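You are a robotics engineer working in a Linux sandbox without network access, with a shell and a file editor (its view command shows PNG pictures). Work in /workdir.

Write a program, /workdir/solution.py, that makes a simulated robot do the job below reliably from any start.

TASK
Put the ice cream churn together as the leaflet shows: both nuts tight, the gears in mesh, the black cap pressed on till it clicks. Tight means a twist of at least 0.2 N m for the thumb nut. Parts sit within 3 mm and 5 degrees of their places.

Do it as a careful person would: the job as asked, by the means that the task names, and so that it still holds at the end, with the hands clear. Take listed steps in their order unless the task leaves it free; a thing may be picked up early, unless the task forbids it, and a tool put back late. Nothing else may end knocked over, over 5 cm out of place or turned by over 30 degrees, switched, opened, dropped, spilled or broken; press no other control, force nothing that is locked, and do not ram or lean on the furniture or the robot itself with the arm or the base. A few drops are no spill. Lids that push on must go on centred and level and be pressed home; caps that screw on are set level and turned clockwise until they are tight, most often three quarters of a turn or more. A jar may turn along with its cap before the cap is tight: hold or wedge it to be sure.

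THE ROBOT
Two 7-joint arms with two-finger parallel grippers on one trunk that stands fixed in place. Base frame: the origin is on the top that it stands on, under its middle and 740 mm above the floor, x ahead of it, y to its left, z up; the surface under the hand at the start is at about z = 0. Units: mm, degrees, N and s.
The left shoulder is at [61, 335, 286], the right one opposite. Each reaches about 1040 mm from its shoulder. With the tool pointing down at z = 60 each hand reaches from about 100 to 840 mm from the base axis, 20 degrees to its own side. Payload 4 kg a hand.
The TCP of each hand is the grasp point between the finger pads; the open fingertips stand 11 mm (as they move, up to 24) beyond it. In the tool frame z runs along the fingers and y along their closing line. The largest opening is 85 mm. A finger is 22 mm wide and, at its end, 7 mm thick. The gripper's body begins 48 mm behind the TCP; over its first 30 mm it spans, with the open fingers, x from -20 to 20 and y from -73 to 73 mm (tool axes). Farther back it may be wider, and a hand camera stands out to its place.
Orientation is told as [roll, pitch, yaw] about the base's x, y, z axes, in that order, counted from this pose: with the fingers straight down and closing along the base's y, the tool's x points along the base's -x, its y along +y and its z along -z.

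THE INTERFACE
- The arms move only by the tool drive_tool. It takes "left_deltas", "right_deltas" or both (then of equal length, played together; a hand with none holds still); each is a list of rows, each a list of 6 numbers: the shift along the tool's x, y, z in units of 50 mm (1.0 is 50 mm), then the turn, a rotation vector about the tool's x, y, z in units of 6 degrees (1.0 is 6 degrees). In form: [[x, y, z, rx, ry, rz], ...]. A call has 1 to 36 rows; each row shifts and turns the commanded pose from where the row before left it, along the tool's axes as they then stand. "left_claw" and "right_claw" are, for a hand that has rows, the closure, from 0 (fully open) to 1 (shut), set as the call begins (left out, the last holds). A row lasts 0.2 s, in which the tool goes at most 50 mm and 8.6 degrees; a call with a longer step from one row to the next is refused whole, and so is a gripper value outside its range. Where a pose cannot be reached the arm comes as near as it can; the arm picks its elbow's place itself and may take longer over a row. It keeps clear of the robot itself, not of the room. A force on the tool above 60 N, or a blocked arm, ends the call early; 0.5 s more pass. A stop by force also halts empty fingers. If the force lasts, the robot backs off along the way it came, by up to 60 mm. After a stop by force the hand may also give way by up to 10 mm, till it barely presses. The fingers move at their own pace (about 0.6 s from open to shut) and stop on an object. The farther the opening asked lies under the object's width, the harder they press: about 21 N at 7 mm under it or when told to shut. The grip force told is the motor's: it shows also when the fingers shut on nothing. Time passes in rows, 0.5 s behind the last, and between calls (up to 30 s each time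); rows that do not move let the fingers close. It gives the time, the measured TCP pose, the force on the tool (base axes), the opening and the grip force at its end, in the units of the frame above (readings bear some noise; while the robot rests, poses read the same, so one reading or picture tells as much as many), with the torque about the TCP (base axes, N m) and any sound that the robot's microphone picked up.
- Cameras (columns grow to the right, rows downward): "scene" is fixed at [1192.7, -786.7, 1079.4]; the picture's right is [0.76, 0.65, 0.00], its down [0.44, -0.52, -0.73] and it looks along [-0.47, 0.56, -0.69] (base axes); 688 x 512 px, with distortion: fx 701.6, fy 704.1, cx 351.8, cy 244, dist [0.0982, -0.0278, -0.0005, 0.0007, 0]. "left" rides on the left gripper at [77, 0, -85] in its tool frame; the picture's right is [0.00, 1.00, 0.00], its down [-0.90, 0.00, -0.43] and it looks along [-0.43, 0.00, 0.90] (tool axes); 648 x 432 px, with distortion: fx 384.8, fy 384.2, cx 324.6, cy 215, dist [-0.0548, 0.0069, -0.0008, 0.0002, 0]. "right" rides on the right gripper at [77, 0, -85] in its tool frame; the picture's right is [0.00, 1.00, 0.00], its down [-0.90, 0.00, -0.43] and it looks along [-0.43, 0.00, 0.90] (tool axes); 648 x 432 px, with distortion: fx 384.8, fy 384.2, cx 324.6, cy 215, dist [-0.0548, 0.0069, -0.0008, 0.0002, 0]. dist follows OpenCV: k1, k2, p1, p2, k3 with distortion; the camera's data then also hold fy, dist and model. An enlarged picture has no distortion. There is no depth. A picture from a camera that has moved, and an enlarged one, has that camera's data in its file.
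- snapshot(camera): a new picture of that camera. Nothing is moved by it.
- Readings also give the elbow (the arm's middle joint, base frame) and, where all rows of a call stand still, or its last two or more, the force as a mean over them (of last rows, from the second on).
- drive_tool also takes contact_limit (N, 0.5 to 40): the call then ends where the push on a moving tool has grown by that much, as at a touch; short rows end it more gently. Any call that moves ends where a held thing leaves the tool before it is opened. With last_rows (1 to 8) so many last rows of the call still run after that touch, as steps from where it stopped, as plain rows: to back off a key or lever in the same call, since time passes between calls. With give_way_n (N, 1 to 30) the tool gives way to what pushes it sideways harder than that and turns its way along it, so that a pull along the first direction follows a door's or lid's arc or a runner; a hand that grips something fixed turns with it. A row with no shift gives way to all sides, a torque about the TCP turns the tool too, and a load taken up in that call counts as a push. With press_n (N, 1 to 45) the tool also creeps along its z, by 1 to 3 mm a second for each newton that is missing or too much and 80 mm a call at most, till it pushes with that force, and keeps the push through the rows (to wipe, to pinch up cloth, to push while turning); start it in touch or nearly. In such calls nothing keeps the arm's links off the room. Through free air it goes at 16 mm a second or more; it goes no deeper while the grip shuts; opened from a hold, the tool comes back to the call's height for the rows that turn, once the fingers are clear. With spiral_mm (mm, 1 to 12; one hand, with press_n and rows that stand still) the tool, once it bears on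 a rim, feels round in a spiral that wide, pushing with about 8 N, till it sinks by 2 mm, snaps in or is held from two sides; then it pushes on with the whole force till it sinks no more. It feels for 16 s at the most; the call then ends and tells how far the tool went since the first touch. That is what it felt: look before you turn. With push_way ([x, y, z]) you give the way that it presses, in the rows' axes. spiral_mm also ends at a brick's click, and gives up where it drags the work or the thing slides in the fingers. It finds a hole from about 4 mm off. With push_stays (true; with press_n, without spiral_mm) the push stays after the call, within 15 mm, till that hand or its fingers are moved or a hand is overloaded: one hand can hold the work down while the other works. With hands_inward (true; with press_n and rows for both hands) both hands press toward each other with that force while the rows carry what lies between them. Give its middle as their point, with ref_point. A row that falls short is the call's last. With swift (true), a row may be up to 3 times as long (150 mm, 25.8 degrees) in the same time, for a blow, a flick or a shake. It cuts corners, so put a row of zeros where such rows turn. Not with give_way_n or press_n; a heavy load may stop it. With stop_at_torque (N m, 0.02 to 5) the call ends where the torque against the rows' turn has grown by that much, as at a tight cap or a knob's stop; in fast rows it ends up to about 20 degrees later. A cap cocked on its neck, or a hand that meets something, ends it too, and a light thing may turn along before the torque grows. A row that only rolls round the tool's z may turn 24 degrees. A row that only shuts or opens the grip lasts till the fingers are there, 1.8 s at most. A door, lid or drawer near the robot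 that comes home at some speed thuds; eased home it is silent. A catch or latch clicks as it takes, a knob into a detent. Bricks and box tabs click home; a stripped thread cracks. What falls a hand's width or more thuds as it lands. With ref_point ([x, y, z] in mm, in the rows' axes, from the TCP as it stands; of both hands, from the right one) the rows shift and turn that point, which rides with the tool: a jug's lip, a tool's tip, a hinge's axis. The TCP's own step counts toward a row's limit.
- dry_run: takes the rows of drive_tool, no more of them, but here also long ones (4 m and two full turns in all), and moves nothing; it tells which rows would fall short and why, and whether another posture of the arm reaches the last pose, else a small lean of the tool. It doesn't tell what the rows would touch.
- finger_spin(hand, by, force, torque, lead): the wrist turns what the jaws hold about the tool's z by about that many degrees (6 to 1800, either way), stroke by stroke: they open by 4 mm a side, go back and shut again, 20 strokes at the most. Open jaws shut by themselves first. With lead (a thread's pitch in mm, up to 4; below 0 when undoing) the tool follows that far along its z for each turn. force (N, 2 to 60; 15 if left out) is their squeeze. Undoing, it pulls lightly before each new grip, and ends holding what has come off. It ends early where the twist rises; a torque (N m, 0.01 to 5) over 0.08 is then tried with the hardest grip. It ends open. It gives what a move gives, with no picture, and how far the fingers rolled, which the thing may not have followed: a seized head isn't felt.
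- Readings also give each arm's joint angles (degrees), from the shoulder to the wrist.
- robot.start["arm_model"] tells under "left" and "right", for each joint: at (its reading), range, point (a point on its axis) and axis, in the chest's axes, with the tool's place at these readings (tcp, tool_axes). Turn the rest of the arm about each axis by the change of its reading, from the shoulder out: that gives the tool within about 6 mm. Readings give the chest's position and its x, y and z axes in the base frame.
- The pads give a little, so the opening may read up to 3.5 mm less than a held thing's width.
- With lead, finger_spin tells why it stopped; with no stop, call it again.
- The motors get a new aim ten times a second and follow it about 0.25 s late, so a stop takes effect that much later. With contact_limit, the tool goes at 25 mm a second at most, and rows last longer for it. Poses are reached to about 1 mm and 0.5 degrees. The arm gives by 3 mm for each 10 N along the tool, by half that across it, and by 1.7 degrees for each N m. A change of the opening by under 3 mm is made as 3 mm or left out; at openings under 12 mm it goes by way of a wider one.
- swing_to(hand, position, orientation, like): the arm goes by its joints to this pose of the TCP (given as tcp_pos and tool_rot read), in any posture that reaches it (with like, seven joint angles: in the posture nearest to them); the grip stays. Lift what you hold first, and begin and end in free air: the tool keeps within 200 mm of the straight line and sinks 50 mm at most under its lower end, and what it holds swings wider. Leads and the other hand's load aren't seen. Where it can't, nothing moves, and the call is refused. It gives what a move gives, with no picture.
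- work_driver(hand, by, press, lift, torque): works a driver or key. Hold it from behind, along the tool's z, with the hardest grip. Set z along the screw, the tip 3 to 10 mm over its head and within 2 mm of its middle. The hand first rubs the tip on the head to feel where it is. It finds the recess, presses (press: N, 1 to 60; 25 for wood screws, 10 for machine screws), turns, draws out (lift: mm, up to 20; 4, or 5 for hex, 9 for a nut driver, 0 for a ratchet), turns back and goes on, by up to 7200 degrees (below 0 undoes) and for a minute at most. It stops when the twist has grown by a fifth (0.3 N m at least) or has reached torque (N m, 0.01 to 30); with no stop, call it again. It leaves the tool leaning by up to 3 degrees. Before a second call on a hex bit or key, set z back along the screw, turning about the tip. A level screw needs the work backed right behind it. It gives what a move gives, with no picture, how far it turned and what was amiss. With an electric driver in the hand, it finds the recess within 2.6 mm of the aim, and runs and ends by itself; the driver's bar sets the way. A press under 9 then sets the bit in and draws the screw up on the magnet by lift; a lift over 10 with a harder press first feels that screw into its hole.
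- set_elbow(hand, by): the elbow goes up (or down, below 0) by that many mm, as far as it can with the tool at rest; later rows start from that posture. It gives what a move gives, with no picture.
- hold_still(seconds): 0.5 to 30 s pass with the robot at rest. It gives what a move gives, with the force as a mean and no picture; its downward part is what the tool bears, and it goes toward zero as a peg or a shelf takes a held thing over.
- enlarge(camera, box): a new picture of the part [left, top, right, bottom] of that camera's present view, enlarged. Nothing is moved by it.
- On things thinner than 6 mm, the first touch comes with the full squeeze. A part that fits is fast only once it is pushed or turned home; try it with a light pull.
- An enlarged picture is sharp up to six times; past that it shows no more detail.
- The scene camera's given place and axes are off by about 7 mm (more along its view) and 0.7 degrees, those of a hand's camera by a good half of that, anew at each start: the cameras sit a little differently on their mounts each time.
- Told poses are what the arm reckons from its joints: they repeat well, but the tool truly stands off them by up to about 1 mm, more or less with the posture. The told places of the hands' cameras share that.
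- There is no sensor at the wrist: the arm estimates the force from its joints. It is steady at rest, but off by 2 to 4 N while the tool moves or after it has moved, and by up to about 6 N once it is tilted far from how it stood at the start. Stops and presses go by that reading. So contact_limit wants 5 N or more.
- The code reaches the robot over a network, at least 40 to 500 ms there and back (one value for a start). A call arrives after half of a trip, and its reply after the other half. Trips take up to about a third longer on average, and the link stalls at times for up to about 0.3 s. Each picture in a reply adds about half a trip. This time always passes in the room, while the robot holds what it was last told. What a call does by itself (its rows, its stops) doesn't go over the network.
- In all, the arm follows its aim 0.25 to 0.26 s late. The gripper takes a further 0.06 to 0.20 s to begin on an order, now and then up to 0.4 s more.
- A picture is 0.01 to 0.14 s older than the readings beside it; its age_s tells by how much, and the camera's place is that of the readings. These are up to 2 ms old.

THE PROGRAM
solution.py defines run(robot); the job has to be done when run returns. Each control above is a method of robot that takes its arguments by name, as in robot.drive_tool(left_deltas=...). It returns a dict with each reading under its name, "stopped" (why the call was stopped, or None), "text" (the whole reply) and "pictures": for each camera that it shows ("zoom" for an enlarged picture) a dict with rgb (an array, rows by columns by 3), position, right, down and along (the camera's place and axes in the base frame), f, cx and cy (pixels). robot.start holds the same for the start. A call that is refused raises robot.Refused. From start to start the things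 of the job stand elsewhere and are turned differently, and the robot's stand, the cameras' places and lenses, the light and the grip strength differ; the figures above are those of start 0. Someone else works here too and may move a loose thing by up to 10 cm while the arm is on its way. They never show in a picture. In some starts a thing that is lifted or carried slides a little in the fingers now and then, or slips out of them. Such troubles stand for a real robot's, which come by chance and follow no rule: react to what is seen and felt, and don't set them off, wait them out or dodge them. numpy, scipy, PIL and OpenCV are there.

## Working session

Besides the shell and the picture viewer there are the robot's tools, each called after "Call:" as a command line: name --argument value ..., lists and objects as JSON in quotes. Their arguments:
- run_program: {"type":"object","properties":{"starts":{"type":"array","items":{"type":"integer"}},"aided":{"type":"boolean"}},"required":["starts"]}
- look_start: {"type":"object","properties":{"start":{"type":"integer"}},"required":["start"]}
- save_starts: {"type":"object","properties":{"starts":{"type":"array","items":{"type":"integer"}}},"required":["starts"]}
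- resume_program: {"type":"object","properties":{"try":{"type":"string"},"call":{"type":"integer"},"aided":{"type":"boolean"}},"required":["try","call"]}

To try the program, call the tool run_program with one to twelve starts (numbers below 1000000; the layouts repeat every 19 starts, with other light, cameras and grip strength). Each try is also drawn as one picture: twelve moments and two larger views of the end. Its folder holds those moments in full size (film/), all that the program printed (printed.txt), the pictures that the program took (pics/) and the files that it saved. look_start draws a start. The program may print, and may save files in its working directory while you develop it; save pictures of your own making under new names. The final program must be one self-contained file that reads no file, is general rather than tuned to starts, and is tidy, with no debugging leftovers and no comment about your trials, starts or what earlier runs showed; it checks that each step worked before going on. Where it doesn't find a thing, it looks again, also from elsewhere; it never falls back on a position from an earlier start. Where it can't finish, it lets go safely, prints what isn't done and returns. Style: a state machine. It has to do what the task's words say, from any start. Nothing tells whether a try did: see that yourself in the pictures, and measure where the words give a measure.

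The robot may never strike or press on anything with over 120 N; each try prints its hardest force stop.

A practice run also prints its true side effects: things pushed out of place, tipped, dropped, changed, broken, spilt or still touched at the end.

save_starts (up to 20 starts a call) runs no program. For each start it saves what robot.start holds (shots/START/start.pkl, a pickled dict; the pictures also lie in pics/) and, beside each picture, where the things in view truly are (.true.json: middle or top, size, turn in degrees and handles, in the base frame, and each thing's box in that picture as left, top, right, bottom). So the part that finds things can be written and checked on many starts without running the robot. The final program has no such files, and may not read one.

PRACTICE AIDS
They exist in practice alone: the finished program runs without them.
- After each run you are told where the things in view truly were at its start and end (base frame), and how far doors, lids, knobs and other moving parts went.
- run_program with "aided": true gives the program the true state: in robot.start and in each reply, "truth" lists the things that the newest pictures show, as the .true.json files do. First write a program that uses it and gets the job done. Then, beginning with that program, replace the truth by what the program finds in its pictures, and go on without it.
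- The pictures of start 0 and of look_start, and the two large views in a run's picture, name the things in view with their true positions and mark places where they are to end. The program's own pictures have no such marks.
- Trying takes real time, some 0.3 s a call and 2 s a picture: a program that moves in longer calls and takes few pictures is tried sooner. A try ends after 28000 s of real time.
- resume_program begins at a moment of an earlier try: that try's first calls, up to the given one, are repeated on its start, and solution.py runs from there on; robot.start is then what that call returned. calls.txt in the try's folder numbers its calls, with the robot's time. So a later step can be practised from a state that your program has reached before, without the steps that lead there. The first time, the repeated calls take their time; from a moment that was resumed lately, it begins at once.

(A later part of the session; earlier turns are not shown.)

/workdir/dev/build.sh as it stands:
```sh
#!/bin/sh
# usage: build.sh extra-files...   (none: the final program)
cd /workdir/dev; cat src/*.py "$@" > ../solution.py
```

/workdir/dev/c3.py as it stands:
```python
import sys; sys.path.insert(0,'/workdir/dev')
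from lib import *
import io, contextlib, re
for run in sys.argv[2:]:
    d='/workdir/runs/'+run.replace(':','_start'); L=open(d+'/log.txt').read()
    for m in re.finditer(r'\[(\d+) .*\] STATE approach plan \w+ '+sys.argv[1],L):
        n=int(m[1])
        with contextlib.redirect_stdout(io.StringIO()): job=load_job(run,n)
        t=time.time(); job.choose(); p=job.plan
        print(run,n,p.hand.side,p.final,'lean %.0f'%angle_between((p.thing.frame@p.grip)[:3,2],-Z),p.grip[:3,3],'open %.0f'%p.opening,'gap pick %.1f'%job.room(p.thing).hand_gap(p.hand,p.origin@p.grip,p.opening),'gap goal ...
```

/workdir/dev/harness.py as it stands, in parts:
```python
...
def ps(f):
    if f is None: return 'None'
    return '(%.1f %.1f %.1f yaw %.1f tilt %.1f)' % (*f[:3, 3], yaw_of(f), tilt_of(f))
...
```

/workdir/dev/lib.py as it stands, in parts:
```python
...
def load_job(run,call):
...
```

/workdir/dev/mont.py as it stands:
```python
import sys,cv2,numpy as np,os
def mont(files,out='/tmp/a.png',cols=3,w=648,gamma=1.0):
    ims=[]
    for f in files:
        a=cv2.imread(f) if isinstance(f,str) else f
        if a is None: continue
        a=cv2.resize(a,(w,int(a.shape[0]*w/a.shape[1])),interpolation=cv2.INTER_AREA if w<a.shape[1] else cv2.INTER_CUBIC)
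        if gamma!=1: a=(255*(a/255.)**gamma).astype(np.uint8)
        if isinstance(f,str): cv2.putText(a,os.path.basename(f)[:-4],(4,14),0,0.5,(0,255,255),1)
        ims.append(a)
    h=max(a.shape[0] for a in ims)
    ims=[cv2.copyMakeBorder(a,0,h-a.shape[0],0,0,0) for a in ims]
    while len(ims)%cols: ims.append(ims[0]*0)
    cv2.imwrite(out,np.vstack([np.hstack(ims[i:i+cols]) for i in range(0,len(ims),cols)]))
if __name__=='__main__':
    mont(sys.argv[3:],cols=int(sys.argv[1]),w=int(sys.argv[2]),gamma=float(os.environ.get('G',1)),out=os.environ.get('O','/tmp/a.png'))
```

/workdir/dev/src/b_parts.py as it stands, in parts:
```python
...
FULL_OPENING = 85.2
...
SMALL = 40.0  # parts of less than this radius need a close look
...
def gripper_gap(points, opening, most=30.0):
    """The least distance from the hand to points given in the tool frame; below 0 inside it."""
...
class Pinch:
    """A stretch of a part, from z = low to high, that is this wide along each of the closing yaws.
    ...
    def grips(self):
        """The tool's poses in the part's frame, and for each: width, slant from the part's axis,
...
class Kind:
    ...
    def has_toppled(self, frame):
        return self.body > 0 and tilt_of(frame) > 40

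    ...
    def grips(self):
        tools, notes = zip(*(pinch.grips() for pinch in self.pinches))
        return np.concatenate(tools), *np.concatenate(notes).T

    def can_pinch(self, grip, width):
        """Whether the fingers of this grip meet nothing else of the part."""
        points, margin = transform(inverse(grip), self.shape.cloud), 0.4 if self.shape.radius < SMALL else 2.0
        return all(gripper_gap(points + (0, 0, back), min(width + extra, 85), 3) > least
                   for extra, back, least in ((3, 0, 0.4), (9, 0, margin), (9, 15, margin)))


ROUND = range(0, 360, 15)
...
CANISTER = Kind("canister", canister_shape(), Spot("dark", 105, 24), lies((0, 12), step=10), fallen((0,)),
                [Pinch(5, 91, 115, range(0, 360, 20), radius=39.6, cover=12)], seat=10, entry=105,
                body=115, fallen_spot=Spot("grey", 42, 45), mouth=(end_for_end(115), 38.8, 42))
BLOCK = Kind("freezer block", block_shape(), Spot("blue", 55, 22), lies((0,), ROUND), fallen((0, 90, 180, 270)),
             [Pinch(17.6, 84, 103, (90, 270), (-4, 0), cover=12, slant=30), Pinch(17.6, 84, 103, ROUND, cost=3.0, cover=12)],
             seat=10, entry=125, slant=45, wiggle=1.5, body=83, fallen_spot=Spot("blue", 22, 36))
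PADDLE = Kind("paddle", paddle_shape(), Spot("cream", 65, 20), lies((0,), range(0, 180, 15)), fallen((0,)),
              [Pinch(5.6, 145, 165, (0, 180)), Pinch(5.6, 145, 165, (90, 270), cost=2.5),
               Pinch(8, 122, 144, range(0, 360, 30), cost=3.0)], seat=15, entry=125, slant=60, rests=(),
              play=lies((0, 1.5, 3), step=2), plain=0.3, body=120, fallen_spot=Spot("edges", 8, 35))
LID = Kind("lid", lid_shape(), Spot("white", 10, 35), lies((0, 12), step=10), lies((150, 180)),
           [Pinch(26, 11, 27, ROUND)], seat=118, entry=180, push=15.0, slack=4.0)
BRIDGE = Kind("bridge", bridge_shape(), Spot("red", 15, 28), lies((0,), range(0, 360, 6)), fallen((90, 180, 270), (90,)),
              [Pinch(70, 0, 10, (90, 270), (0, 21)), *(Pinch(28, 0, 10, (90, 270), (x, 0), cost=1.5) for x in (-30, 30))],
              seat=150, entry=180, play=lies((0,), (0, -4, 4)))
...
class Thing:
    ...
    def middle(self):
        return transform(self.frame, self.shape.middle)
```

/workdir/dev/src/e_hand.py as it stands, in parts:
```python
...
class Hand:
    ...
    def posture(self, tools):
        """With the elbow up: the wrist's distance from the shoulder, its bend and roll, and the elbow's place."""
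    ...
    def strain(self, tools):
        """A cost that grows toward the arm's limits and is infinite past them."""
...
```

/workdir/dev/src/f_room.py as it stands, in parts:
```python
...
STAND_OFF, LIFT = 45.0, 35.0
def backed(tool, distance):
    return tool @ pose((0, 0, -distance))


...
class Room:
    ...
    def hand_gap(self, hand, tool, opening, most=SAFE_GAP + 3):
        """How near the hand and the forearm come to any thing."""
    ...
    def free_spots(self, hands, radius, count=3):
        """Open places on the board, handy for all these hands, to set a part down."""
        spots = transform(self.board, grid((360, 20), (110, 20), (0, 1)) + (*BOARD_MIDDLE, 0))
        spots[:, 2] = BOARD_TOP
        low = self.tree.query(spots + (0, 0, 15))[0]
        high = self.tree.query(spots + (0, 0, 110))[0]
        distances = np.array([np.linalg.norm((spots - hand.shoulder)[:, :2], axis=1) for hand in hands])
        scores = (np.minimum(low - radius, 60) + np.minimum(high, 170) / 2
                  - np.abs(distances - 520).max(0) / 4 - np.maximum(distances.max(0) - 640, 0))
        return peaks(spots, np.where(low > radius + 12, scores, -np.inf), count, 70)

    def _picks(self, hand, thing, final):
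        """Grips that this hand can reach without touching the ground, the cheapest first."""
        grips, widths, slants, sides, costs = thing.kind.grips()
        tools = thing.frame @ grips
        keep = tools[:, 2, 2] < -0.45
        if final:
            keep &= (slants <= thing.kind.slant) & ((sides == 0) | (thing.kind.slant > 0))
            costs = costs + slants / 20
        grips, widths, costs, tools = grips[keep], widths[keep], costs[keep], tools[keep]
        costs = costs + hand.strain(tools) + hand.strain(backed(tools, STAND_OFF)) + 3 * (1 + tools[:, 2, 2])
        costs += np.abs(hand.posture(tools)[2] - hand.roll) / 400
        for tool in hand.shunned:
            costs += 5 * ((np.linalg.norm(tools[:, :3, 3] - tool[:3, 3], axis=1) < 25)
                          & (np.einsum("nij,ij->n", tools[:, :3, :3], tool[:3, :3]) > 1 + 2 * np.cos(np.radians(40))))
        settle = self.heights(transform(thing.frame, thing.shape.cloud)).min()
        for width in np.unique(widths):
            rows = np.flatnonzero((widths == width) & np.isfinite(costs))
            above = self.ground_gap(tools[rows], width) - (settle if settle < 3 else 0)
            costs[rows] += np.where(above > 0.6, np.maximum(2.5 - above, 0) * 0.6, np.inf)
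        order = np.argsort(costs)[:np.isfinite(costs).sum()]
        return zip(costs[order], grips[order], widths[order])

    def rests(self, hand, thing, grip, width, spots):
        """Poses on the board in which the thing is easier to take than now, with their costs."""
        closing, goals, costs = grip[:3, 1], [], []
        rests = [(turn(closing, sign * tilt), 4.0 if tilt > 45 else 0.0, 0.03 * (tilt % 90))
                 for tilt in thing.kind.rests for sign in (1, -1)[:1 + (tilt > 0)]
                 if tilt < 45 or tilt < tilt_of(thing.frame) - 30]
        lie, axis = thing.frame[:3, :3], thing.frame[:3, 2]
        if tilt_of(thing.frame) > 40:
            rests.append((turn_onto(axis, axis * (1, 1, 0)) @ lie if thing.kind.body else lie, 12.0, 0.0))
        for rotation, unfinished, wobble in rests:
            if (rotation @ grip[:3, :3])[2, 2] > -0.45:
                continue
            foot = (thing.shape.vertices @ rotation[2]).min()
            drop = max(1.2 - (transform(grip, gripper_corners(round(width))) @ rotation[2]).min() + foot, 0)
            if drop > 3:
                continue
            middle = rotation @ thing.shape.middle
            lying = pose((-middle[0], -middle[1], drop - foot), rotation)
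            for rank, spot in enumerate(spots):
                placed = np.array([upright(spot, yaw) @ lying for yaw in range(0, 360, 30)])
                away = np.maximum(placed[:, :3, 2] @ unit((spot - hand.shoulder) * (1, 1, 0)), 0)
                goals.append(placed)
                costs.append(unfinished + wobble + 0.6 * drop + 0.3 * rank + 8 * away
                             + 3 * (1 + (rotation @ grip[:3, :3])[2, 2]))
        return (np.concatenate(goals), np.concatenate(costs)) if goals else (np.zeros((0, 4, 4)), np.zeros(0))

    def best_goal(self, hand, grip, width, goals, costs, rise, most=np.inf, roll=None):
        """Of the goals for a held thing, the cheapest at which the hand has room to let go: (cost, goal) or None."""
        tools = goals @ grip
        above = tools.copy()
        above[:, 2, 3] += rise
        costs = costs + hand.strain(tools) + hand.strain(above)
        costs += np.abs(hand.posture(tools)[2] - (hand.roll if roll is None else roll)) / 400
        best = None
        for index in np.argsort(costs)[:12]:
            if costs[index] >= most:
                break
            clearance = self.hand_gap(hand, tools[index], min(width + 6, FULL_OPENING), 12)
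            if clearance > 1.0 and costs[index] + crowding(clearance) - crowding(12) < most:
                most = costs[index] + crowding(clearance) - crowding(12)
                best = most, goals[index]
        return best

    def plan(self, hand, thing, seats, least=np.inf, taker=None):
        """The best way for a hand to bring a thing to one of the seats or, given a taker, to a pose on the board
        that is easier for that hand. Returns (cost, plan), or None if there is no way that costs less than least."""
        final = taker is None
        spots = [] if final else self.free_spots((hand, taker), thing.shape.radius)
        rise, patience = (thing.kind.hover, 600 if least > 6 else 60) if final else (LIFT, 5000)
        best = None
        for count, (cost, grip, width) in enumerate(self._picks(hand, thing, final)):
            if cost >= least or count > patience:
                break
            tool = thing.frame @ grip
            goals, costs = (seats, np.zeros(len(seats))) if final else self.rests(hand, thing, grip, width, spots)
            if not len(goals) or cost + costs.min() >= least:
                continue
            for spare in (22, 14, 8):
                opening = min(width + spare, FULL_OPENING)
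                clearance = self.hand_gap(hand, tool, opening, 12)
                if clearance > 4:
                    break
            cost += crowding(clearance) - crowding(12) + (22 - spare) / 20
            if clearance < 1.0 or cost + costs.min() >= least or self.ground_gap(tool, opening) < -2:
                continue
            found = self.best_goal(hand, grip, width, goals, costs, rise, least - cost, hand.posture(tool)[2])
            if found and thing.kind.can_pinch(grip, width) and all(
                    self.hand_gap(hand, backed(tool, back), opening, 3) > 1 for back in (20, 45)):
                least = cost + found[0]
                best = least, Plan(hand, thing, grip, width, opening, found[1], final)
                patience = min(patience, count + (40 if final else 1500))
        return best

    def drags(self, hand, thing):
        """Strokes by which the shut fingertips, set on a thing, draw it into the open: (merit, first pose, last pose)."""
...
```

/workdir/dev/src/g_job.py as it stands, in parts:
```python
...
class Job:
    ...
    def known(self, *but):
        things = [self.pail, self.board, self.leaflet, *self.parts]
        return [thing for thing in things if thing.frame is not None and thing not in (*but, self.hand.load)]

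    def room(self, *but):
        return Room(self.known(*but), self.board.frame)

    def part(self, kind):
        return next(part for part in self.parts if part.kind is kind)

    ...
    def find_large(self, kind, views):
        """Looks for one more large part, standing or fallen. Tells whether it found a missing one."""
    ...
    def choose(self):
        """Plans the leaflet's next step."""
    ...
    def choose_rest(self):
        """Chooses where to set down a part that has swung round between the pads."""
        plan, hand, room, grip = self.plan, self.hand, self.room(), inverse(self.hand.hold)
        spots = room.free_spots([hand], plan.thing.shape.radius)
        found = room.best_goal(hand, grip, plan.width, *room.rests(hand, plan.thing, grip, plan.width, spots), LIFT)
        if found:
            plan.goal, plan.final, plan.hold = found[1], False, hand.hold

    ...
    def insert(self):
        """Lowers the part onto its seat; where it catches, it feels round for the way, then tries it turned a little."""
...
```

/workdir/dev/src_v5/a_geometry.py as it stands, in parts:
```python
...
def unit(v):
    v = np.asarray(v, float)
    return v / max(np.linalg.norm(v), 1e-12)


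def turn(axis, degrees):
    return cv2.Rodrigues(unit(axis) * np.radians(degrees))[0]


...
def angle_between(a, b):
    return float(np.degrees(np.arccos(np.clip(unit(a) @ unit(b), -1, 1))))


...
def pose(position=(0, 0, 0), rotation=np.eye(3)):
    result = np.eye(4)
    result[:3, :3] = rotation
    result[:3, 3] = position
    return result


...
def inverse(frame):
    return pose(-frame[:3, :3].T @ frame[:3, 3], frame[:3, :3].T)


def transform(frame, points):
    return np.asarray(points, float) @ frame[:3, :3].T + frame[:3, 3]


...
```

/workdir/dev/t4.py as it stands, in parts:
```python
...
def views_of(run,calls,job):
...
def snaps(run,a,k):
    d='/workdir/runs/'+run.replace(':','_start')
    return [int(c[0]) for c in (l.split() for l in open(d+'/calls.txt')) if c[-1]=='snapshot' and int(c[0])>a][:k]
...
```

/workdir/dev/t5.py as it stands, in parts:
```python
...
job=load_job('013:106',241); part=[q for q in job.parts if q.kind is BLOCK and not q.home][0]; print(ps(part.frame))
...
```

```bash
cd /workdir/dev; cat > ed.py <<'EOF'
def edit(p, pairs):
    p='/workdir/dev/src/'+p if '/' not in p and p[1]=='_' else p
    s=open(p).read()
    for a,b in pairs:
        assert s.count(a)==1,(p,a,s.count(a))
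        s=s.replace(a,b)
    open(p,'w').write(s)
EOF
python3 - <<'EOF'
from ed import edit
edit('f_room.py',[('''                away = np.maximum(placed[:, :3, 2] @ unit((spot - hand.shoulder) * (1, 1, 0)), 0)
                goals.append(placed)
                costs.append(unfinished + wobble + 0.6 * drop + 0.3 * rank + 8 * away
                             + 3 * (1 + (rotation @ grip[:3, :3])[2, 2]))
''','''                away = np.maximum(placed[:, :3, 2] @ unit((spot - hand.shoulder) * (1, 1, 0)), 0)
                cramped = 1 - self._headroom(thing.shape, placed) / 80 if unfinished else 0
                goals.append(placed)
                costs.append(unfinished + wobble + 0.6 * drop + 0.3 * rank + 8 * away + 12 * cramped
                             + 3 * (1 + (rotation @ grip[:3, :3])[2, 2]))
'''),
('''    def rests(self''','''    def _headroom(self, shape, frames):
        """For poses of a part on its side: the room, up to 80 mm, for a hand that leans toward its top."""
        axes = frames[:, None, :3, 2]
        tops = frames[:, None, :3, 3] + axes * shape.vertices[:, 2].max()
        places = tops + (axes + Z) * np.array([60, 110, 160])[:, None]
        return np.minimum(self.tree.query(places, distance_upper_bound=80)[0].min(1), 80)

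    def rests(self''')])
EOF
python3 t5.py | sed -n '/bound method/,+1p'
cat > t6.py <<'EOF'
import sys; sys.path.insert(0,'/workdir/dev')
from t4 import *
import re
for st,call,kind in ((100,61,CANISTER),(101,233,PADDLE),(105,225,PADDLE),(110,226,PADDLE),(110,254,PADDLE),(111,253,PADDLE)):
    run='013:%d'%st; job=load_job(run,call); V=views_of(run,snaps(run,call,2),job)
    L=open('/workdir/runs/013_start%d/log.txt'%st).read(); print(re.search(r"\[%d [^\]]*\] TRUTH (.*)"%call,L)[1])
    job.look_closely=lambda p:True
    t=time.time(); f=job.find_large(kind,V); part=job.part(kind)
    print(f,ps(part.frame),part.middle() if f else '','%.1fs'%(time.time()-t))
    if f:
        t=time.time(); s=job.choose(); p=job.plan
        print('   ',s.__name__,p and (p.hand.side,p.final,p.grip[:3,3],'slant %.0f'%angle_between(p.grip[:3,2],-Z),'lean %.0f'%angle_between((p.origin@p.grip)[:3,2],-Z),ps(p.goal)),'%.1fs'%(time.time()-t))
EOF
python3 t6.py
```

```text
<bound method Job.approach of <lib.Job object at 0x7f336b498830>> 5.063539266586304
right False [-20.42   0.    98.5 ] (552.6 -263.0 23.9 yaw 127.0 tilt 90.0)
loaded 61 survey
[('steel canister', [574.0, -393.0, 42.0], -101.0, 90)]
True (629.9 -404.8 41.2 yaw -101.1 tilt 89.9) [ 573.46 -393.73   41.35] 3.1s
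    survey ('right', True, array([-39.6 ,   0.  , 115.41]), 'slant 0', 'lean 10', '(499.8 45.6 21.0 yaw 60.1 tilt 0.0)') 0.0s
loaded 233 survey
[('churn paddle', [437.0, 262.0, 30.0], 97.0, 101)]
True (358.5 246.8 47.2 yaw -83.6 tilt 102.2) [437.62 261.54  29.76] 4.0s
    survey ('left', True, array([  0.  ,   0.  , 170.43]), 'slant 0', 'lean 0', '(449.9 -4.3 25.7 yaw 60.0 tilt 0.0)') 0.0s
loaded 225 survey
[('churn paddle', [518.0, 298.0, 22.0], 94.0, 85)]
True (435.9 294.4 16.6 yaw 93.8 tilt 85.9) [517.86 299.44  22.47] 4.3s
    survey ('left', True, array([  0.  ,   0.  , 167.43]), 'slant 0', 'lean 0', '(499.3 43.9 25.7 yaw 60.0 tilt 0.0)') 0.0s
loaded 226 survey
[('churn paddle', [657.0, 293.0, 22.0], 52.0, 104)]
True (721.0 247.1 43.4 yaw -127.8 tilt 103.9) [656.28 293.95  23.68] 4.4s
    survey ('left', True, array([  0.  ,   0.  , 167.43]), 'slant 0', 'lean 0', '(528.6 34.1 26.6 yaw 15.0 tilt 0.0)') 0.0s
loaded 254 survey
[('churn paddle', [364.0, -177.0, 15.0], -6.0, 90)]
True (356.1 -258.2 13.9 yaw 173.7 tilt 89.4) [ 365.16 -176.38   14.82] 3.3s
    survey ('left', False, array([ -0.  ,  21.66, 149.2 ]), 'slant 105', 'lean 9', '(357.5 -253.0 53.6 yaw 171.9 tilt 103.9)') 0.0s
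loaded 253 survey
[('churn paddle', [407.0, 247.0, 23.0], 126.0, 103)]
True (468.5 298.9 42.5 yaw -53.0 tilt 103.2) [406.56 248.14  23.72] 3.6s
    survey ('left', True, array([  0.  ,   0.  , 170.43]), 'slant 0', 'lean 0', '(499.4 -4.7 26.1 yaw 60.0 tilt 0.0)') 0.0s
```

```bash
cd /workdir/dev; sed -i 's/t=time.time(); s=job.choose()/job.last_seen=None; t=time.time(); s=job.choose()/' t6.py; python3 t6.py | grep -v "^loaded\|^\[("
```

```text
True (629.9 -404.8 41.2 yaw -101.1 tilt 89.9) [ 573.46 -393.73   41.35] 3.4s
    drag None 0.8s
True (358.5 246.8 47.2 yaw -83.6 tilt 102.2) [437.62 261.54  29.76] 3.7s
    approach ('left', False, array([  0.  , -22.47, 130.5 ]), 'slant 90', 'lean 22', '(521.4 -190.3 25.0 yaw 100.6 tilt 90.0)') 2.7s
True (435.9 294.4 16.6 yaw 93.8 tilt 85.9) [517.86 299.44  22.47] 4.1s
    approach ('left', False, array([  0.  ,  22.47, 138.  ]), 'slant 90', 'lean 6', '(638.2 -88.7 15.7 yaw -56.5 tilt 90.0)') 2.3s
True (721.0 247.1 43.4 yaw -127.8 tilt 103.9) [656.28 293.95  23.68] 4.4s
    approach ('left', False, array([ -0.  ,  21.66, 149.2 ]), 'slant 105', 'lean 8', '(454.9 -69.1 18.3 yaw -65.9 tilt 90.0)') 1.5s
True (356.1 -258.2 13.9 yaw 173.7 tilt 89.4) [ 365.16 -176.38   14.82] 3.5s
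    approach ('right', True, array([  0.  ,  22.4 , 165.05]), 'slant 60', 'lean 29', '(528.6 34.1 26.6 yaw -165.0 tilt 0.0)') 0.5s
True (468.5 298.9 42.5 yaw -53.0 tilt 103.2) [406.56 248.14  23.72] 3.6s
    approach ('right', False, array([ -0.  ,  21.66, 149.2 ]), 'slant 105', 'lean 10', '(615.3 -170.6 19.7 yaw -50.7 tilt 90.0)') 1.7s
```

```bash
cd /workdir/dev; python3 - <<'EOF'
from ed import edit
edit('f_room.py',[("keep = tools[:, 2, 2] < -0.45","keep = tools[:, 2, 2] < (-0.2 if thing.kind.has_toppled(thing.frame) else -0.45)")])
EOF
python3 t6.py | grep -v "^loaded\|^\[("; grep -h "slipped\|isn't where\|been moved" ../runs/01[01]_start*/printed.txt ../runs/00[789]_start*/printed.txt | sort | uniq -c
```

```text
True (629.9 -404.8 41.2 yaw -101.1 tilt 89.9) [ 573.46 -393.73   41.35] 3.3s
    drag None 0.9s
True (358.5 246.8 47.2 yaw -83.6 tilt 102.2) [437.62 261.54  29.76] 3.8s
    approach ('left', False, array([  0.  , -22.47, 130.5 ]), 'slant 90', 'lean 22', '(521.4 -190.3 25.0 yaw 100.6 tilt 90.0)') 2.7s
True (435.9 294.4 16.6 yaw 93.8 tilt 85.9) [517.86 299.44  22.47] 4.0s
    approach ('left', False, array([  0.  ,  22.47, 138.  ]), 'slant 90', 'lean 6', '(638.2 -88.7 15.7 yaw -56.5 tilt 90.0)') 2.6s
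True (721.0 247.1 43.4 yaw -127.8 tilt 103.9) [656.28 293.95  23.68] 4.5s
    approach ('left', False, array([ -0.  ,  21.66, 149.2 ]), 'slant 105', 'lean 8', '(454.9 -69.1 18.3 yaw -65.9 tilt 90.0)') 1.5s
True (356.1 -258.2 13.9 yaw 173.7 tilt 89.4) [ 365.16 -176.38   14.82] 3.3s
    approach ('right', True, array([  0.  ,  22.4 , 165.05]), 'slant 60', 'lean 29', '(528.6 34.1 26.6 yaw -165.0 tilt 0.0)') 0.5s
True (468.5 298.9 42.5 yaw -53.0 tilt 103.2) [406.56 248.14  23.72] 3.5s
    approach ('right', False, array([ -0.  ,  21.66, 149.2 ]), 'slant 105', 'lean 10', '(615.3 -170.6 19.7 yaw -50.7 tilt 90.0)') 2.0s
      1 The canister has been moved.
      3 align: the paddle isn't where it was
      1 approach: the canister has been moved
      1 approach: the freezer block has been moved
      1 approach: the freezer block isn't where it was
      1 approach: the lid isn't where it was
      3 carry: the bridge slipped out of the fingers
      2 carry: the canister slipped out of the fingers
      1 carry: the freezer block slipped out of the fingers
      1 carry: the lid slipped out of the fingers
      2 carry: the small gear slipped out of the fingers
      2 carry: the thumb nut slipped out of the fingers
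      2 grasp: the canister slipped out of the fingers
      5 grasp: the freezer block slipped out of the fingers
      1 grasp: the lid slipped out of the fingers
      1 grasp: the thumb nut slipped out of the fingers
```

```bash
cd /workdir/dev; cat > t7.py <<'EOF'
import sys; sys.path.insert(0,'/workdir/dev')
from lib import *
job=load_job('013:100',61); part=job.part(CANISTER); job.last_seen=None
R=turn(Z,-101.1)@turn(X,90); part.frame=pose((629.9,-404.8,42),R)
G,W,S,side,C=CANISTER.grips()
for s in np.unique(S):
    idx=np.flatnonzero((S==s)&(np.arange(len(S))<len(S)//18))
    print(s,len(idx),sum(CANISTER.can_pinch(G[i],5) for i in idx))
h=job.hands[1]; r=job.room(part); P=list(r._picks(h,part,True)); print(len(P))
for c,g,w in P[:10]:
    pts=transform(inverse(g),CANISTER.shape.cloud); T=part.frame@g
    print('%.1f'%c,g[:3,3],'slant %.0f'%angle_between(g[:3,2],-Z),'closing',T[:3,1],[round(gripper_gap(pts+(0,0,b),w+e,9),1) for e,b in ((3,0),(9,0),(9,15))],round(float(r.hand_gap(h,T,w+22,12)),1))
tools=part.frame@G; k=(tools[:,2,2]<-.2)&(S<=30)
sp,b,ro,_=h.posture(tools[k]); print(k.sum(),sp.min(),sp.max(),b.min(),b.max(),np.isfinite(h.strain(tools[k])).sum(),np.isfinite(h.strain(backed(tools[k],45))).sum())
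EOF
python3 t7.py
```

```text
loaded 61 survey
0.0 70 30
15.0 136 14
30.0 128 8
45.0 124 0
60.0 128 0
75.0 132 0
90.0 140 0
105.0 132 0
120.0 128 0
135.0 124 0
150.0 128 0
165.0 136 0
180.0 70 0
0
1304 199.19434650282363 345.26583209465224 79.69641256635056 134.7459310688714 207 66
```

```bash
cd /workdir/dev; python3 - <<'EOF'
from ed import edit
edit('b_parts.py',[('''                [Pinch(5, 91, 115, range(0, 360, 20), radius=39.6, cover=12)], seat=10, entry=105,
                body=115,''','''                [Pinch(5, 91, 115, range(0, 360, 20), radius=39.6, cover=12, slant=30),
                 *(Pinch(84, low, low + 30, ROUND, cost=7.0, cover=12, slant=90) for low in (45, 82))], seat=10, entry=105,
                body=115,'''),
('''margin = transform(inverse(grip), self.shape.cloud), 0.4 if self.shape.radius < SMALL else 2.0''',
 '''margin = transform(inverse(grip), self.shape.cloud), 2.0 if self.shape.radius > SMALL and width < 80 else 0.4''')])
EOF
python3 t6.py | grep -v "^loaded\|^\[(" | head -2; python3 c3.py canister 011:22 011:31 011:20 011:19 011:33; python3 c3.py freezer 011:22 011:31 011:33 011:34
```

```text
True (629.9 -404.8 41.2 yaw -101.1 tilt 89.9) [ 573.46 -393.73   41.35] 3.1s
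    drag None 0.8s
011:22 43 right True lean 0 [ 37.21  13.54 121.41] open 27 gap pick 25.0 gap goal 22.2 1.0s
011:31 45 right True lean 1 [-37.21 -13.54 121.41] open 27 gap pick 25.0 gap goal 22.2 1.0s
011:20 46 right True lean 14 [-39.6    0.   115.41] open 27 gap pick 25.0 gap goal 15.2 0.9s
011:20 58 right True lean 15 [-39.6    0.   121.41] open 27 gap pick 25.0 gap goal 15.3 0.8s
011:19 43 right True lean 13 [-39.6    0.   115.41] open 27 gap pick 25.0 gap goal 15.2 0.8s
011:33 43 right True lean 0 [-30.34 -25.45 115.41] open 27 gap pick 25.0 gap goal 17.6 1.2s
011:22 72 right True lean 1 [ -4.     0.   113.92] open 40 gap pick 25.0 gap goal 2.6 2.9s
011:22 96 right True lean 0 [ -4.     0.   113.92] open 40 gap pick 25.0 gap goal 2.6 1.9s
011:22 120 right True lean 0 [ -4.     0.   113.92] open 40 gap pick 25.0 gap goal 2.6 1.7s
011:22 140 right True lean 0 [ -4.83  -1.29 111.92] open 40 gap pick 25.0 gap goal 2.2 1.8s
011:31 73 right True lean 1 [ -4.     0.   113.92] open 40 gap pick 25.0 gap goal 2.6 2.9s
011:31 93 right True lean 0 [ -4.     0.   113.92] open 40 gap pick 25.0 gap goal 2.6 1.9s
011:31 113 right True lean 0 [ -4.     0.   113.92] open 40 gap pick 25.0 gap goal 2.6 1.0s
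011:31 133 right True lean 15 [ -6.35   0.   111.94] open 40 gap pick 25.0 gap goal 2.1 1.0s
011:33 72 right True lean 0 [ -4.     0.   113.92] open 40 gap pick 22.4 gap goal 2.6 3.1s
011:33 92 right True lean 1 [ -4.     0.   113.92] open 40 gap pick 25.0 gap goal 2.6 2.2s
011:33 116 right True lean 1 [ -4.     0.   113.92] open 40 gap pick 25.0 gap goal 2.6 1.5s
011:33 140 right True lean 0 [ -4.     0.   113.92] open 40 gap pick 25.0 gap goal 2.6 0.8s
011:34 82 left True lean 1 [ -4.     0.   113.92] open 40 gap pick 25.0 gap goal 2.6 5.1s
011:34 105 left True lean 1 [ -4.     0.   113.92] open 40 gap pick 25.0 gap goal 2.6 3.4s
011:34 129 left True lean 0 [ -4.     0.   113.92] open 40 gap pick 25.0 gap goal 2.6 2.2s
011:34 149 left True lean 0 [ -4.     0.   113.92] open 40 gap pick 25.0 gap goal 2.6 0.9s
```

```bash
cd /workdir/dev; cat > t7.py <<'EOF'
import sys; sys.path.insert(0,'/workdir/dev')
from lib import *
job=load_job('013:100',61); part=job.part(CANISTER); job.last_seen=None
R=turn(Z,-101.1)@turn(X,90); part.frame=pose((629.9,-404.8,42),R)
h=job.hands[1]; r=job.room(part); P=list(r._picks(h,part,False)); print(len(P))
for c,g,w in [p for p in P if p[2]>80][:400:20]:
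    pts=transform(inverse(g),CANISTER.shape.cloud); T=part.frame@g
    print('%.1f'%c,g[:3,3],'slant %.0f'%angle_between(g[:3,2],-Z),'closing',T[:3,1],[round(gripper_gap(pts+(0,0,b),min(w+e,85),9),1) for e,b in ((3,0),(9,0),(9,15))],round(float(r.hand_gap(h,T,85,12)),1))
for t in job.known(part):
    if t.kind is LID: print(ps(t.frame))
S=list(r.drags(h,part)); print(len(S)); 
for m,a,b in sorted(S,key=lambda s:-s[0])[:3]: print(m,a[:3,3],b[:3,3])
EOF
python3 t7.py
```

```text
loaded 61 survey
1875
7.1 [ 0.   -0.41 97.  ] slant 90 closing [-0.19 -0.98  0.  ] [0.5, 0.5, 0.7] 12.0
7.3 [ 1.97  7.33 97.  ] slant 90 closing [-0.19 -0.95 -0.26] [0.5, 0.5, 2.0] 12.0
7.4 [-0.    7.59 62.5 ] slant 90 closing [-0.19 -0.98  0.  ] [0.5, 0.5, 2.0] 12.0
7.5 [-1.45  5.4  62.5 ] slant 90 closing [-0.19 -0.95  0.26] [0.5, 0.5, 1.7] 12.0
7.6 [ 1.97  7.33 62.5 ] slant 90 closing [-0.19 -0.95 -0.26] [0.5, 0.5, 2.0] 12.0
7.7 [ 1.3   2.25 60.  ] slant 90 closing [-0.17 -0.85 -0.5 ] [0.5, 0.5, 1.0] 12.0
7.7 [-0.    5.59 92.  ] slant 90 closing [-0.19 -0.98  0.  ] [0.5, 0.5, 1.6] 12.0
7.8 [-3.8   6.58 57.5 ] slant 90 closing [-0.17 -0.85  0.5 ] [0.5, 0.5, 2.0] 3.3
7.8 [-1.97  7.33 65.  ] slant 90 closing [-0.19 -0.95  0.26] [0.5, 0.5, 2.0] 12.0
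7.8 [ -0.48   1.79 100.09] slant 75 closing [-0.19 -0.95  0.26] [0.5, 0.5, 0.7] 11.5
7.9 [ 1.97  7.33 65.  ] slant 90 closing [-0.19 -0.95 -0.26] [0.5, 0.5, 2.0] 12.0
7.9 [ 3.02  5.24 59.03] slant 75 closing [0.17 0.85 0.5 ] [0.5, 0.5, 1.4] 12.0
8.0 [ 1.3   2.25 94.5 ] slant 90 closing [-0.17 -0.85 -0.5 ] [0.5, 0.5, 1.1] 12.0
8.0 [ 0.44 -1.63 64.72] slant 75 closing [-0.19 -0.95  0.26] [-0.1, -0.1, 0.5] 5.0
8.1 [-4.8   8.31 57.5 ] slant 90 closing [-0.17 -0.85  0.5 ] [0.5, 0.5, 2.7] 5.1
8.1 [-3.35  5.8  56.62] slant 75 closing [-0.17 -0.85  0.5 ] [0.5, 0.5, 1.5] 0.5
8.1 [-0.    2.59 52.  ] slant 90 closing [-0.19 -0.98  0.  ] [0.5, 0.5, 1.0] 12.0
8.1 [  0.93   1.61 100.09] slant 75 closing [-0.17 -0.85 -0.5 ] [0.5, 0.5, 0.7] 12.0
8.2 [ 5.37  5.37 60.  ] slant 90 closing [-0.14 -0.69 -0.71] [0.5, 0.5, 2.0] 12.0
8.2 [ 1.9   3.29 92.84] slant 75 closing [0.17 0.85 0.5 ] [0.5, 0.5, 1.1] 12.0
(636.7 -318.1 10.6 yaw -0.0 tilt 0.2)
298
90.0 [ 573.48 -393.73  108.04] [ 478.21 -448.73  108.04]
90.0 [ 573.48 -393.73  108.04] [ 478.21 -448.73  108.04]
90.0 [ 573.48 -393.73  108.04] [ 478.21 -448.73  108.04]
```

```bash
cd /workdir/dev; cat >> t7.py <<'EOF'
print(CANISTER.shape.radius,BLOCK.shape.radius,PADDLE.shape.radius,BRIDGE.shape.radius,r.free_spots((h,h),CANISTER.shape.radius))
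for t in job.known(part): print(t.kind.name,ps(t.frame))
EOF
python3 t7.py | tail -17
```

```text
90.0 [ 573.48 -393.73  108.04] [ 478.21 -448.73  108.04]
71.20568797504873 72.06613620981464 82.39520617123304 108.87607634370372 []
pail (499.8 45.6 11.0 yaw 90.1 tilt 0.0)
board (499.8 45.6 11.0 yaw 90.1 tilt 0.0)
leaflet (196.9 46.0 0.0 yaw 93.3 tilt 0.1)
freezer block (465.9 -189.2 11.4 yaw -89.8 tilt 0.7)
freezer block (465.0 -109.2 12.1 yaw 90.0 tilt 0.2)
freezer block (605.7 -110.2 10.9 yaw -89.9 tilt 0.2)
freezer block (605.3 -187.2 11.4 yaw 89.9 tilt 0.4)
paddle (445.0 311.1 12.0 yaw 90.1 tilt 0.2)
lid (636.7 -318.1 10.6 yaw -0.0 tilt 0.2)
bridge (530.1 200.8 20.0 yaw 0.0 tilt 0.3)
thumb nut (677.3 211.7 11.4 yaw -1.2 tilt 0.6)
thumb nut (393.9 400.8 10.7 yaw -9.5 tilt 0.4)
small gear (453.6 448.8 8.9 yaw 42.2 tilt 38.9)
crank gear (578.2 317.7 11.9 yaw -44.1 tilt 0.1)
black cap (676.1 384.0 11.7 yaw -2.6 tilt 0.1)
```

```bash
cd /workdir/dev; python3 - <<'EOF'
from ed import edit
edit('f_room.py',[("np.where(low > radius + 12, scores, -np.inf)","np.where(low > min(radius, 0.4 * radius + 20) + 12, scores, -np.inf)"),
('''    def best_goal(self, hand, grip, width, goals, costs, rise, most=np.inf, roll=None):
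        """Of the goals for a held thing, the cheapest at which the hand has room to let go: (cost, goal) or None."""
        tools = goals @ grip
        above = tools.copy()
        above[:, 2, 3] += rise
''','''    def best_goal(self, hand, kind, grip, width, goals, costs, final, most=np.inf, roll=None):
        """Of the goals for a held part, the cheapest at which there is room to let go of it: (cost, goal) or None."""
        tools = goals @ grip
        above = tools.copy()
        above[:, 2, 3] += kind.hover if final else LIFT
'''),
('''            clearance = self.hand_gap(hand, tools[index], min(width + 6, FULL_OPENING), 12)
''','''            clearance = self.hand_gap(hand, tools[index], min(width + 6, FULL_OPENING), 12)
            if not final:
                points = transform(goals[index], kind.shape.sparse)
                clearance = min(clearance, self.tree.query(points, distance_upper_bound=18)[0].min() - 6)
'''),
('''        rise, patience = (thing.kind.hover, 600 if least > 6 else 60) if final else (LIFT, 5000)
''','''        patience = (600 if least > 6 else 60) if final else 5000
'''),
('self.best_goal(hand, grip, width, goals, costs, rise, least - cost','self.best_goal(hand, thing.kind, grip, width, goals, costs, final, least - cost')])
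edit('g_job.py',[('''        found = room.best_goal(hand, grip, plan.width, *room.rests(hand, plan.thing, grip, plan.width, spots), LIFT)
''','''        goals, costs = room.rests(hand, plan.thing, grip, plan.width, spots)
        found = room.best_goal(hand, plan.thing.kind, grip, plan.width, goals, costs, final=False)
''')])
EOF
python3 t6.py | grep -v "^loaded\|^\[("; grep -n "DROP\|TROUBLE\|STATE approach" ../runs/013_start102/log.txt | cut -c1-210 | sed -n 1,24p
```

```text
True (629.9 -404.8 41.2 yaw -101.1 tilt 89.9) [ 573.46 -393.73   41.35] 5.1s
    approach ('right', False, array([-1.25,  4.68, 99.8 ]), 'slant 60', 'lean 33', '(510.5 -274.4 11.0 yaw 180.0 tilt 0.0)') 6.4s
True (358.5 246.8 47.2 yaw -83.6 tilt 102.2) [437.62 261.54  29.76] 5.8s
    approach ('left', False, array([  0.  , -22.47, 130.5 ]), 'slant 90', 'lean 22', '(521.4 -190.3 25.0 yaw 100.6 tilt 90.0)') 3.8s
True (435.9 294.4 16.6 yaw 93.8 tilt 85.9) [517.86 299.44  22.47] 6.4s
    approach ('left', False, array([  0.  ,  22.47, 138.  ]), 'slant 90', 'lean 6', '(638.2 -88.7 15.7 yaw -56.5 tilt 90.0)') 3.7s
True (721.0 247.1 43.4 yaw -127.8 tilt 103.9) [656.28 293.95  23.68] 6.9s
    approach ('left', False, array([ -0.  ,  21.66, 149.2 ]), 'slant 105', 'lean 8', '(454.9 -69.1 18.3 yaw -65.9 tilt 90.0)') 3.6s
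True (356.1 -258.2 13.9 yaw 173.7 tilt 89.4) [ 365.16 -176.38   14.82] 5.2s
    approach ('right', True, array([  0.  ,  22.4 , 165.05]), 'slant 60', 'lean 29', '(528.6 34.1 26.6 yaw -165.0 tilt 0.0)') 0.9s
True (468.5 298.9 42.5 yaw -53.0 tilt 103.2) [406.56 248.14  23.72] 6.2s
    approach ('right', False, array([ -0.  ,  21.66, 149.2 ]), 'slant 105', 'lean 10', '(615.3 -170.6 19.7 yaw -50.7 tilt 90.0)') 3.3s
57:[47 154s r375 c56] STATE approach plan right canister final from (478.8 -267.5 10.3 yaw -1.4 tilt 1.1) lean 1 grip [-30.34 -25.45 115.41] goal (549.9 94.2 21.1 yaw 14.7 tilt 0.0)
91:[76 213s r507 c63] STATE approach plan right freezer block final from (444.6 -168.2 11.7 yaw -79.8 tilt 0.2) lean 0 grip [ -4.     0.   113.92] goal (507.7 51.3 20.9 yaw -135.0 tilt 0.0)
100:[83 232s r540 c64] DROP freezer block rise 51 tilt 15
104:[86 238s r550 c64] TROUBLE carry forced drop
128:[97 275s r623 c78] STATE approach plan right freezer block final from (500.3 -57.3 12.8 yaw -95.1 tilt 0.5) lean 1 grip [ -4.     0.   113.92] goal (507.7 51.3 20.9 yaw -135.0 tilt 0.0)
137:[104 293s r653 c79] DROP freezer block rise 55 tilt 9
141:[107 298s r662 c79] TROUBLE carry forced drop
161:[117 324s r713 c88] STATE approach plan right freezer block final from (537.1 -60.6 11.5 yaw -99.0 tilt 0.4) lean 0 grip [ -4.     0.   113.92] goal (507.7 51.3 20.9 yaw -135.0 tilt 0.0)
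189:[137 371s r840 c97] STATE approach plan right freezer block final from (653.2 -138.1 11.5 yaw 88.9 tilt 0.4) lean 0 grip [ -4.     0.   113.92] goal (507.5 139.1 20.7 yaw 134.8 tilt 0.0)
217:[157 420s r969 c104] STATE approach plan left freezer block final from (678.0 -35.1 12.0 yaw 156.1 tilt 0.1) lean 15 grip [  1.28   0.   113.22] goal (595.4 138.6 21.2 yaw 44.8 tilt 0.0)
247:[179 478s r1136 c126] STATE approach plan left freezer block REST from (418.8 -138.9 23.0 yaw -78.7 tilt 89.7) lean 60 grip [  8.96  -8.96 109.7 ] goal (575.6 -161.2 11.0 yaw 120.0 tilt 0.0)
249:[180 502s r1169 c126] TROUBLE approach the left arm can't reach
254:[181 504s r1206 c150] STATE approach plan left freezer block REST from (418.8 -138.9 23.0 yaw -78.7 tilt 89.7) lean 60 grip [  8.96  -8.96 109.7 ] goal (575.6 -161.2 11.0 yaw 120.0 tilt 0.0)
256:[182 528s r1238 c150] TROUBLE approach the left arm can't reach
261:[183 530s r1271 c173] STATE approach plan left freezer block REST from (418.8 -138.9 23.0 yaw -78.7 tilt 89.7) lean 60 grip [  8.96  -8.96 109.7 ] goal (575.6 -161.2 11.0 yaw 120.0 tilt 0.0)
263:[184 554s r1301 c173] TROUBLE approach the left arm can't reach
268:[185 556s r1340 c199] STATE approach plan left freezer block REST from (418.8 -138.9 23.0 yaw -78.7 tilt 89.7) lean 60 grip [  8.96  -8.96 109.7 ] goal (575.6 -161.2 11.0 yaw 120.0 tilt 0.0)
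270:[186 583s r1375 c199] TROUBLE approach the left arm can't reach
275:[187 584s r1399 c217] STATE approach plan left freezer block REST from (418.8 -138.9 23.0 yaw -78.7 tilt 89.7) lean 60 grip [  8.96  -8.96 109.7 ] goal (575.6 -161.2 11.0 yaw 120.0 tilt 0.0)
277:[188 604s r1423 c218] TROUBLE approach the left arm can't reach
282:[189 605s r1445 c234] STATE approach plan left freezer block REST from (418.8 -138.9 23.0 yaw -78.7 tilt 89.7) lean 60 grip [  8.96  -8.96 109.7 ] goal (575.6 -161.2 11.0 yaw 120.0 tilt 0.0)
284:[190 623s r1467 c234] TROUBLE approach the left arm can't reach
289:[191 624s r1490 c250] STATE approach plan left freezer block REST from (418.8 -138.9 23.0 yaw -78.7 tilt 89.7) lean 60 grip [  8.96  -8.96 109.7 ] goal (575.6 -161.2 11.0 yaw 120.0 tilt 0.0)
291:[192 642s r1510 c250] TROUBLE approach the left arm can't reach
```

```bash
cd /workdir/dev; echo '{"max_setbacks":8,"max_time":2000,"go_on":false,"seed":2,"stop_after":6,"drop":{"canister":[120,28,0.7],"freezer block":[130,30,0.4],"paddle":[140,15,0.85]}}' > dev.json; ./build.sh harness.py trace.py; python3 -c "import runpy;runpy.run_path('/workdir/solution.py')"; rm -f log.txt
```

```text
(no output)
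```

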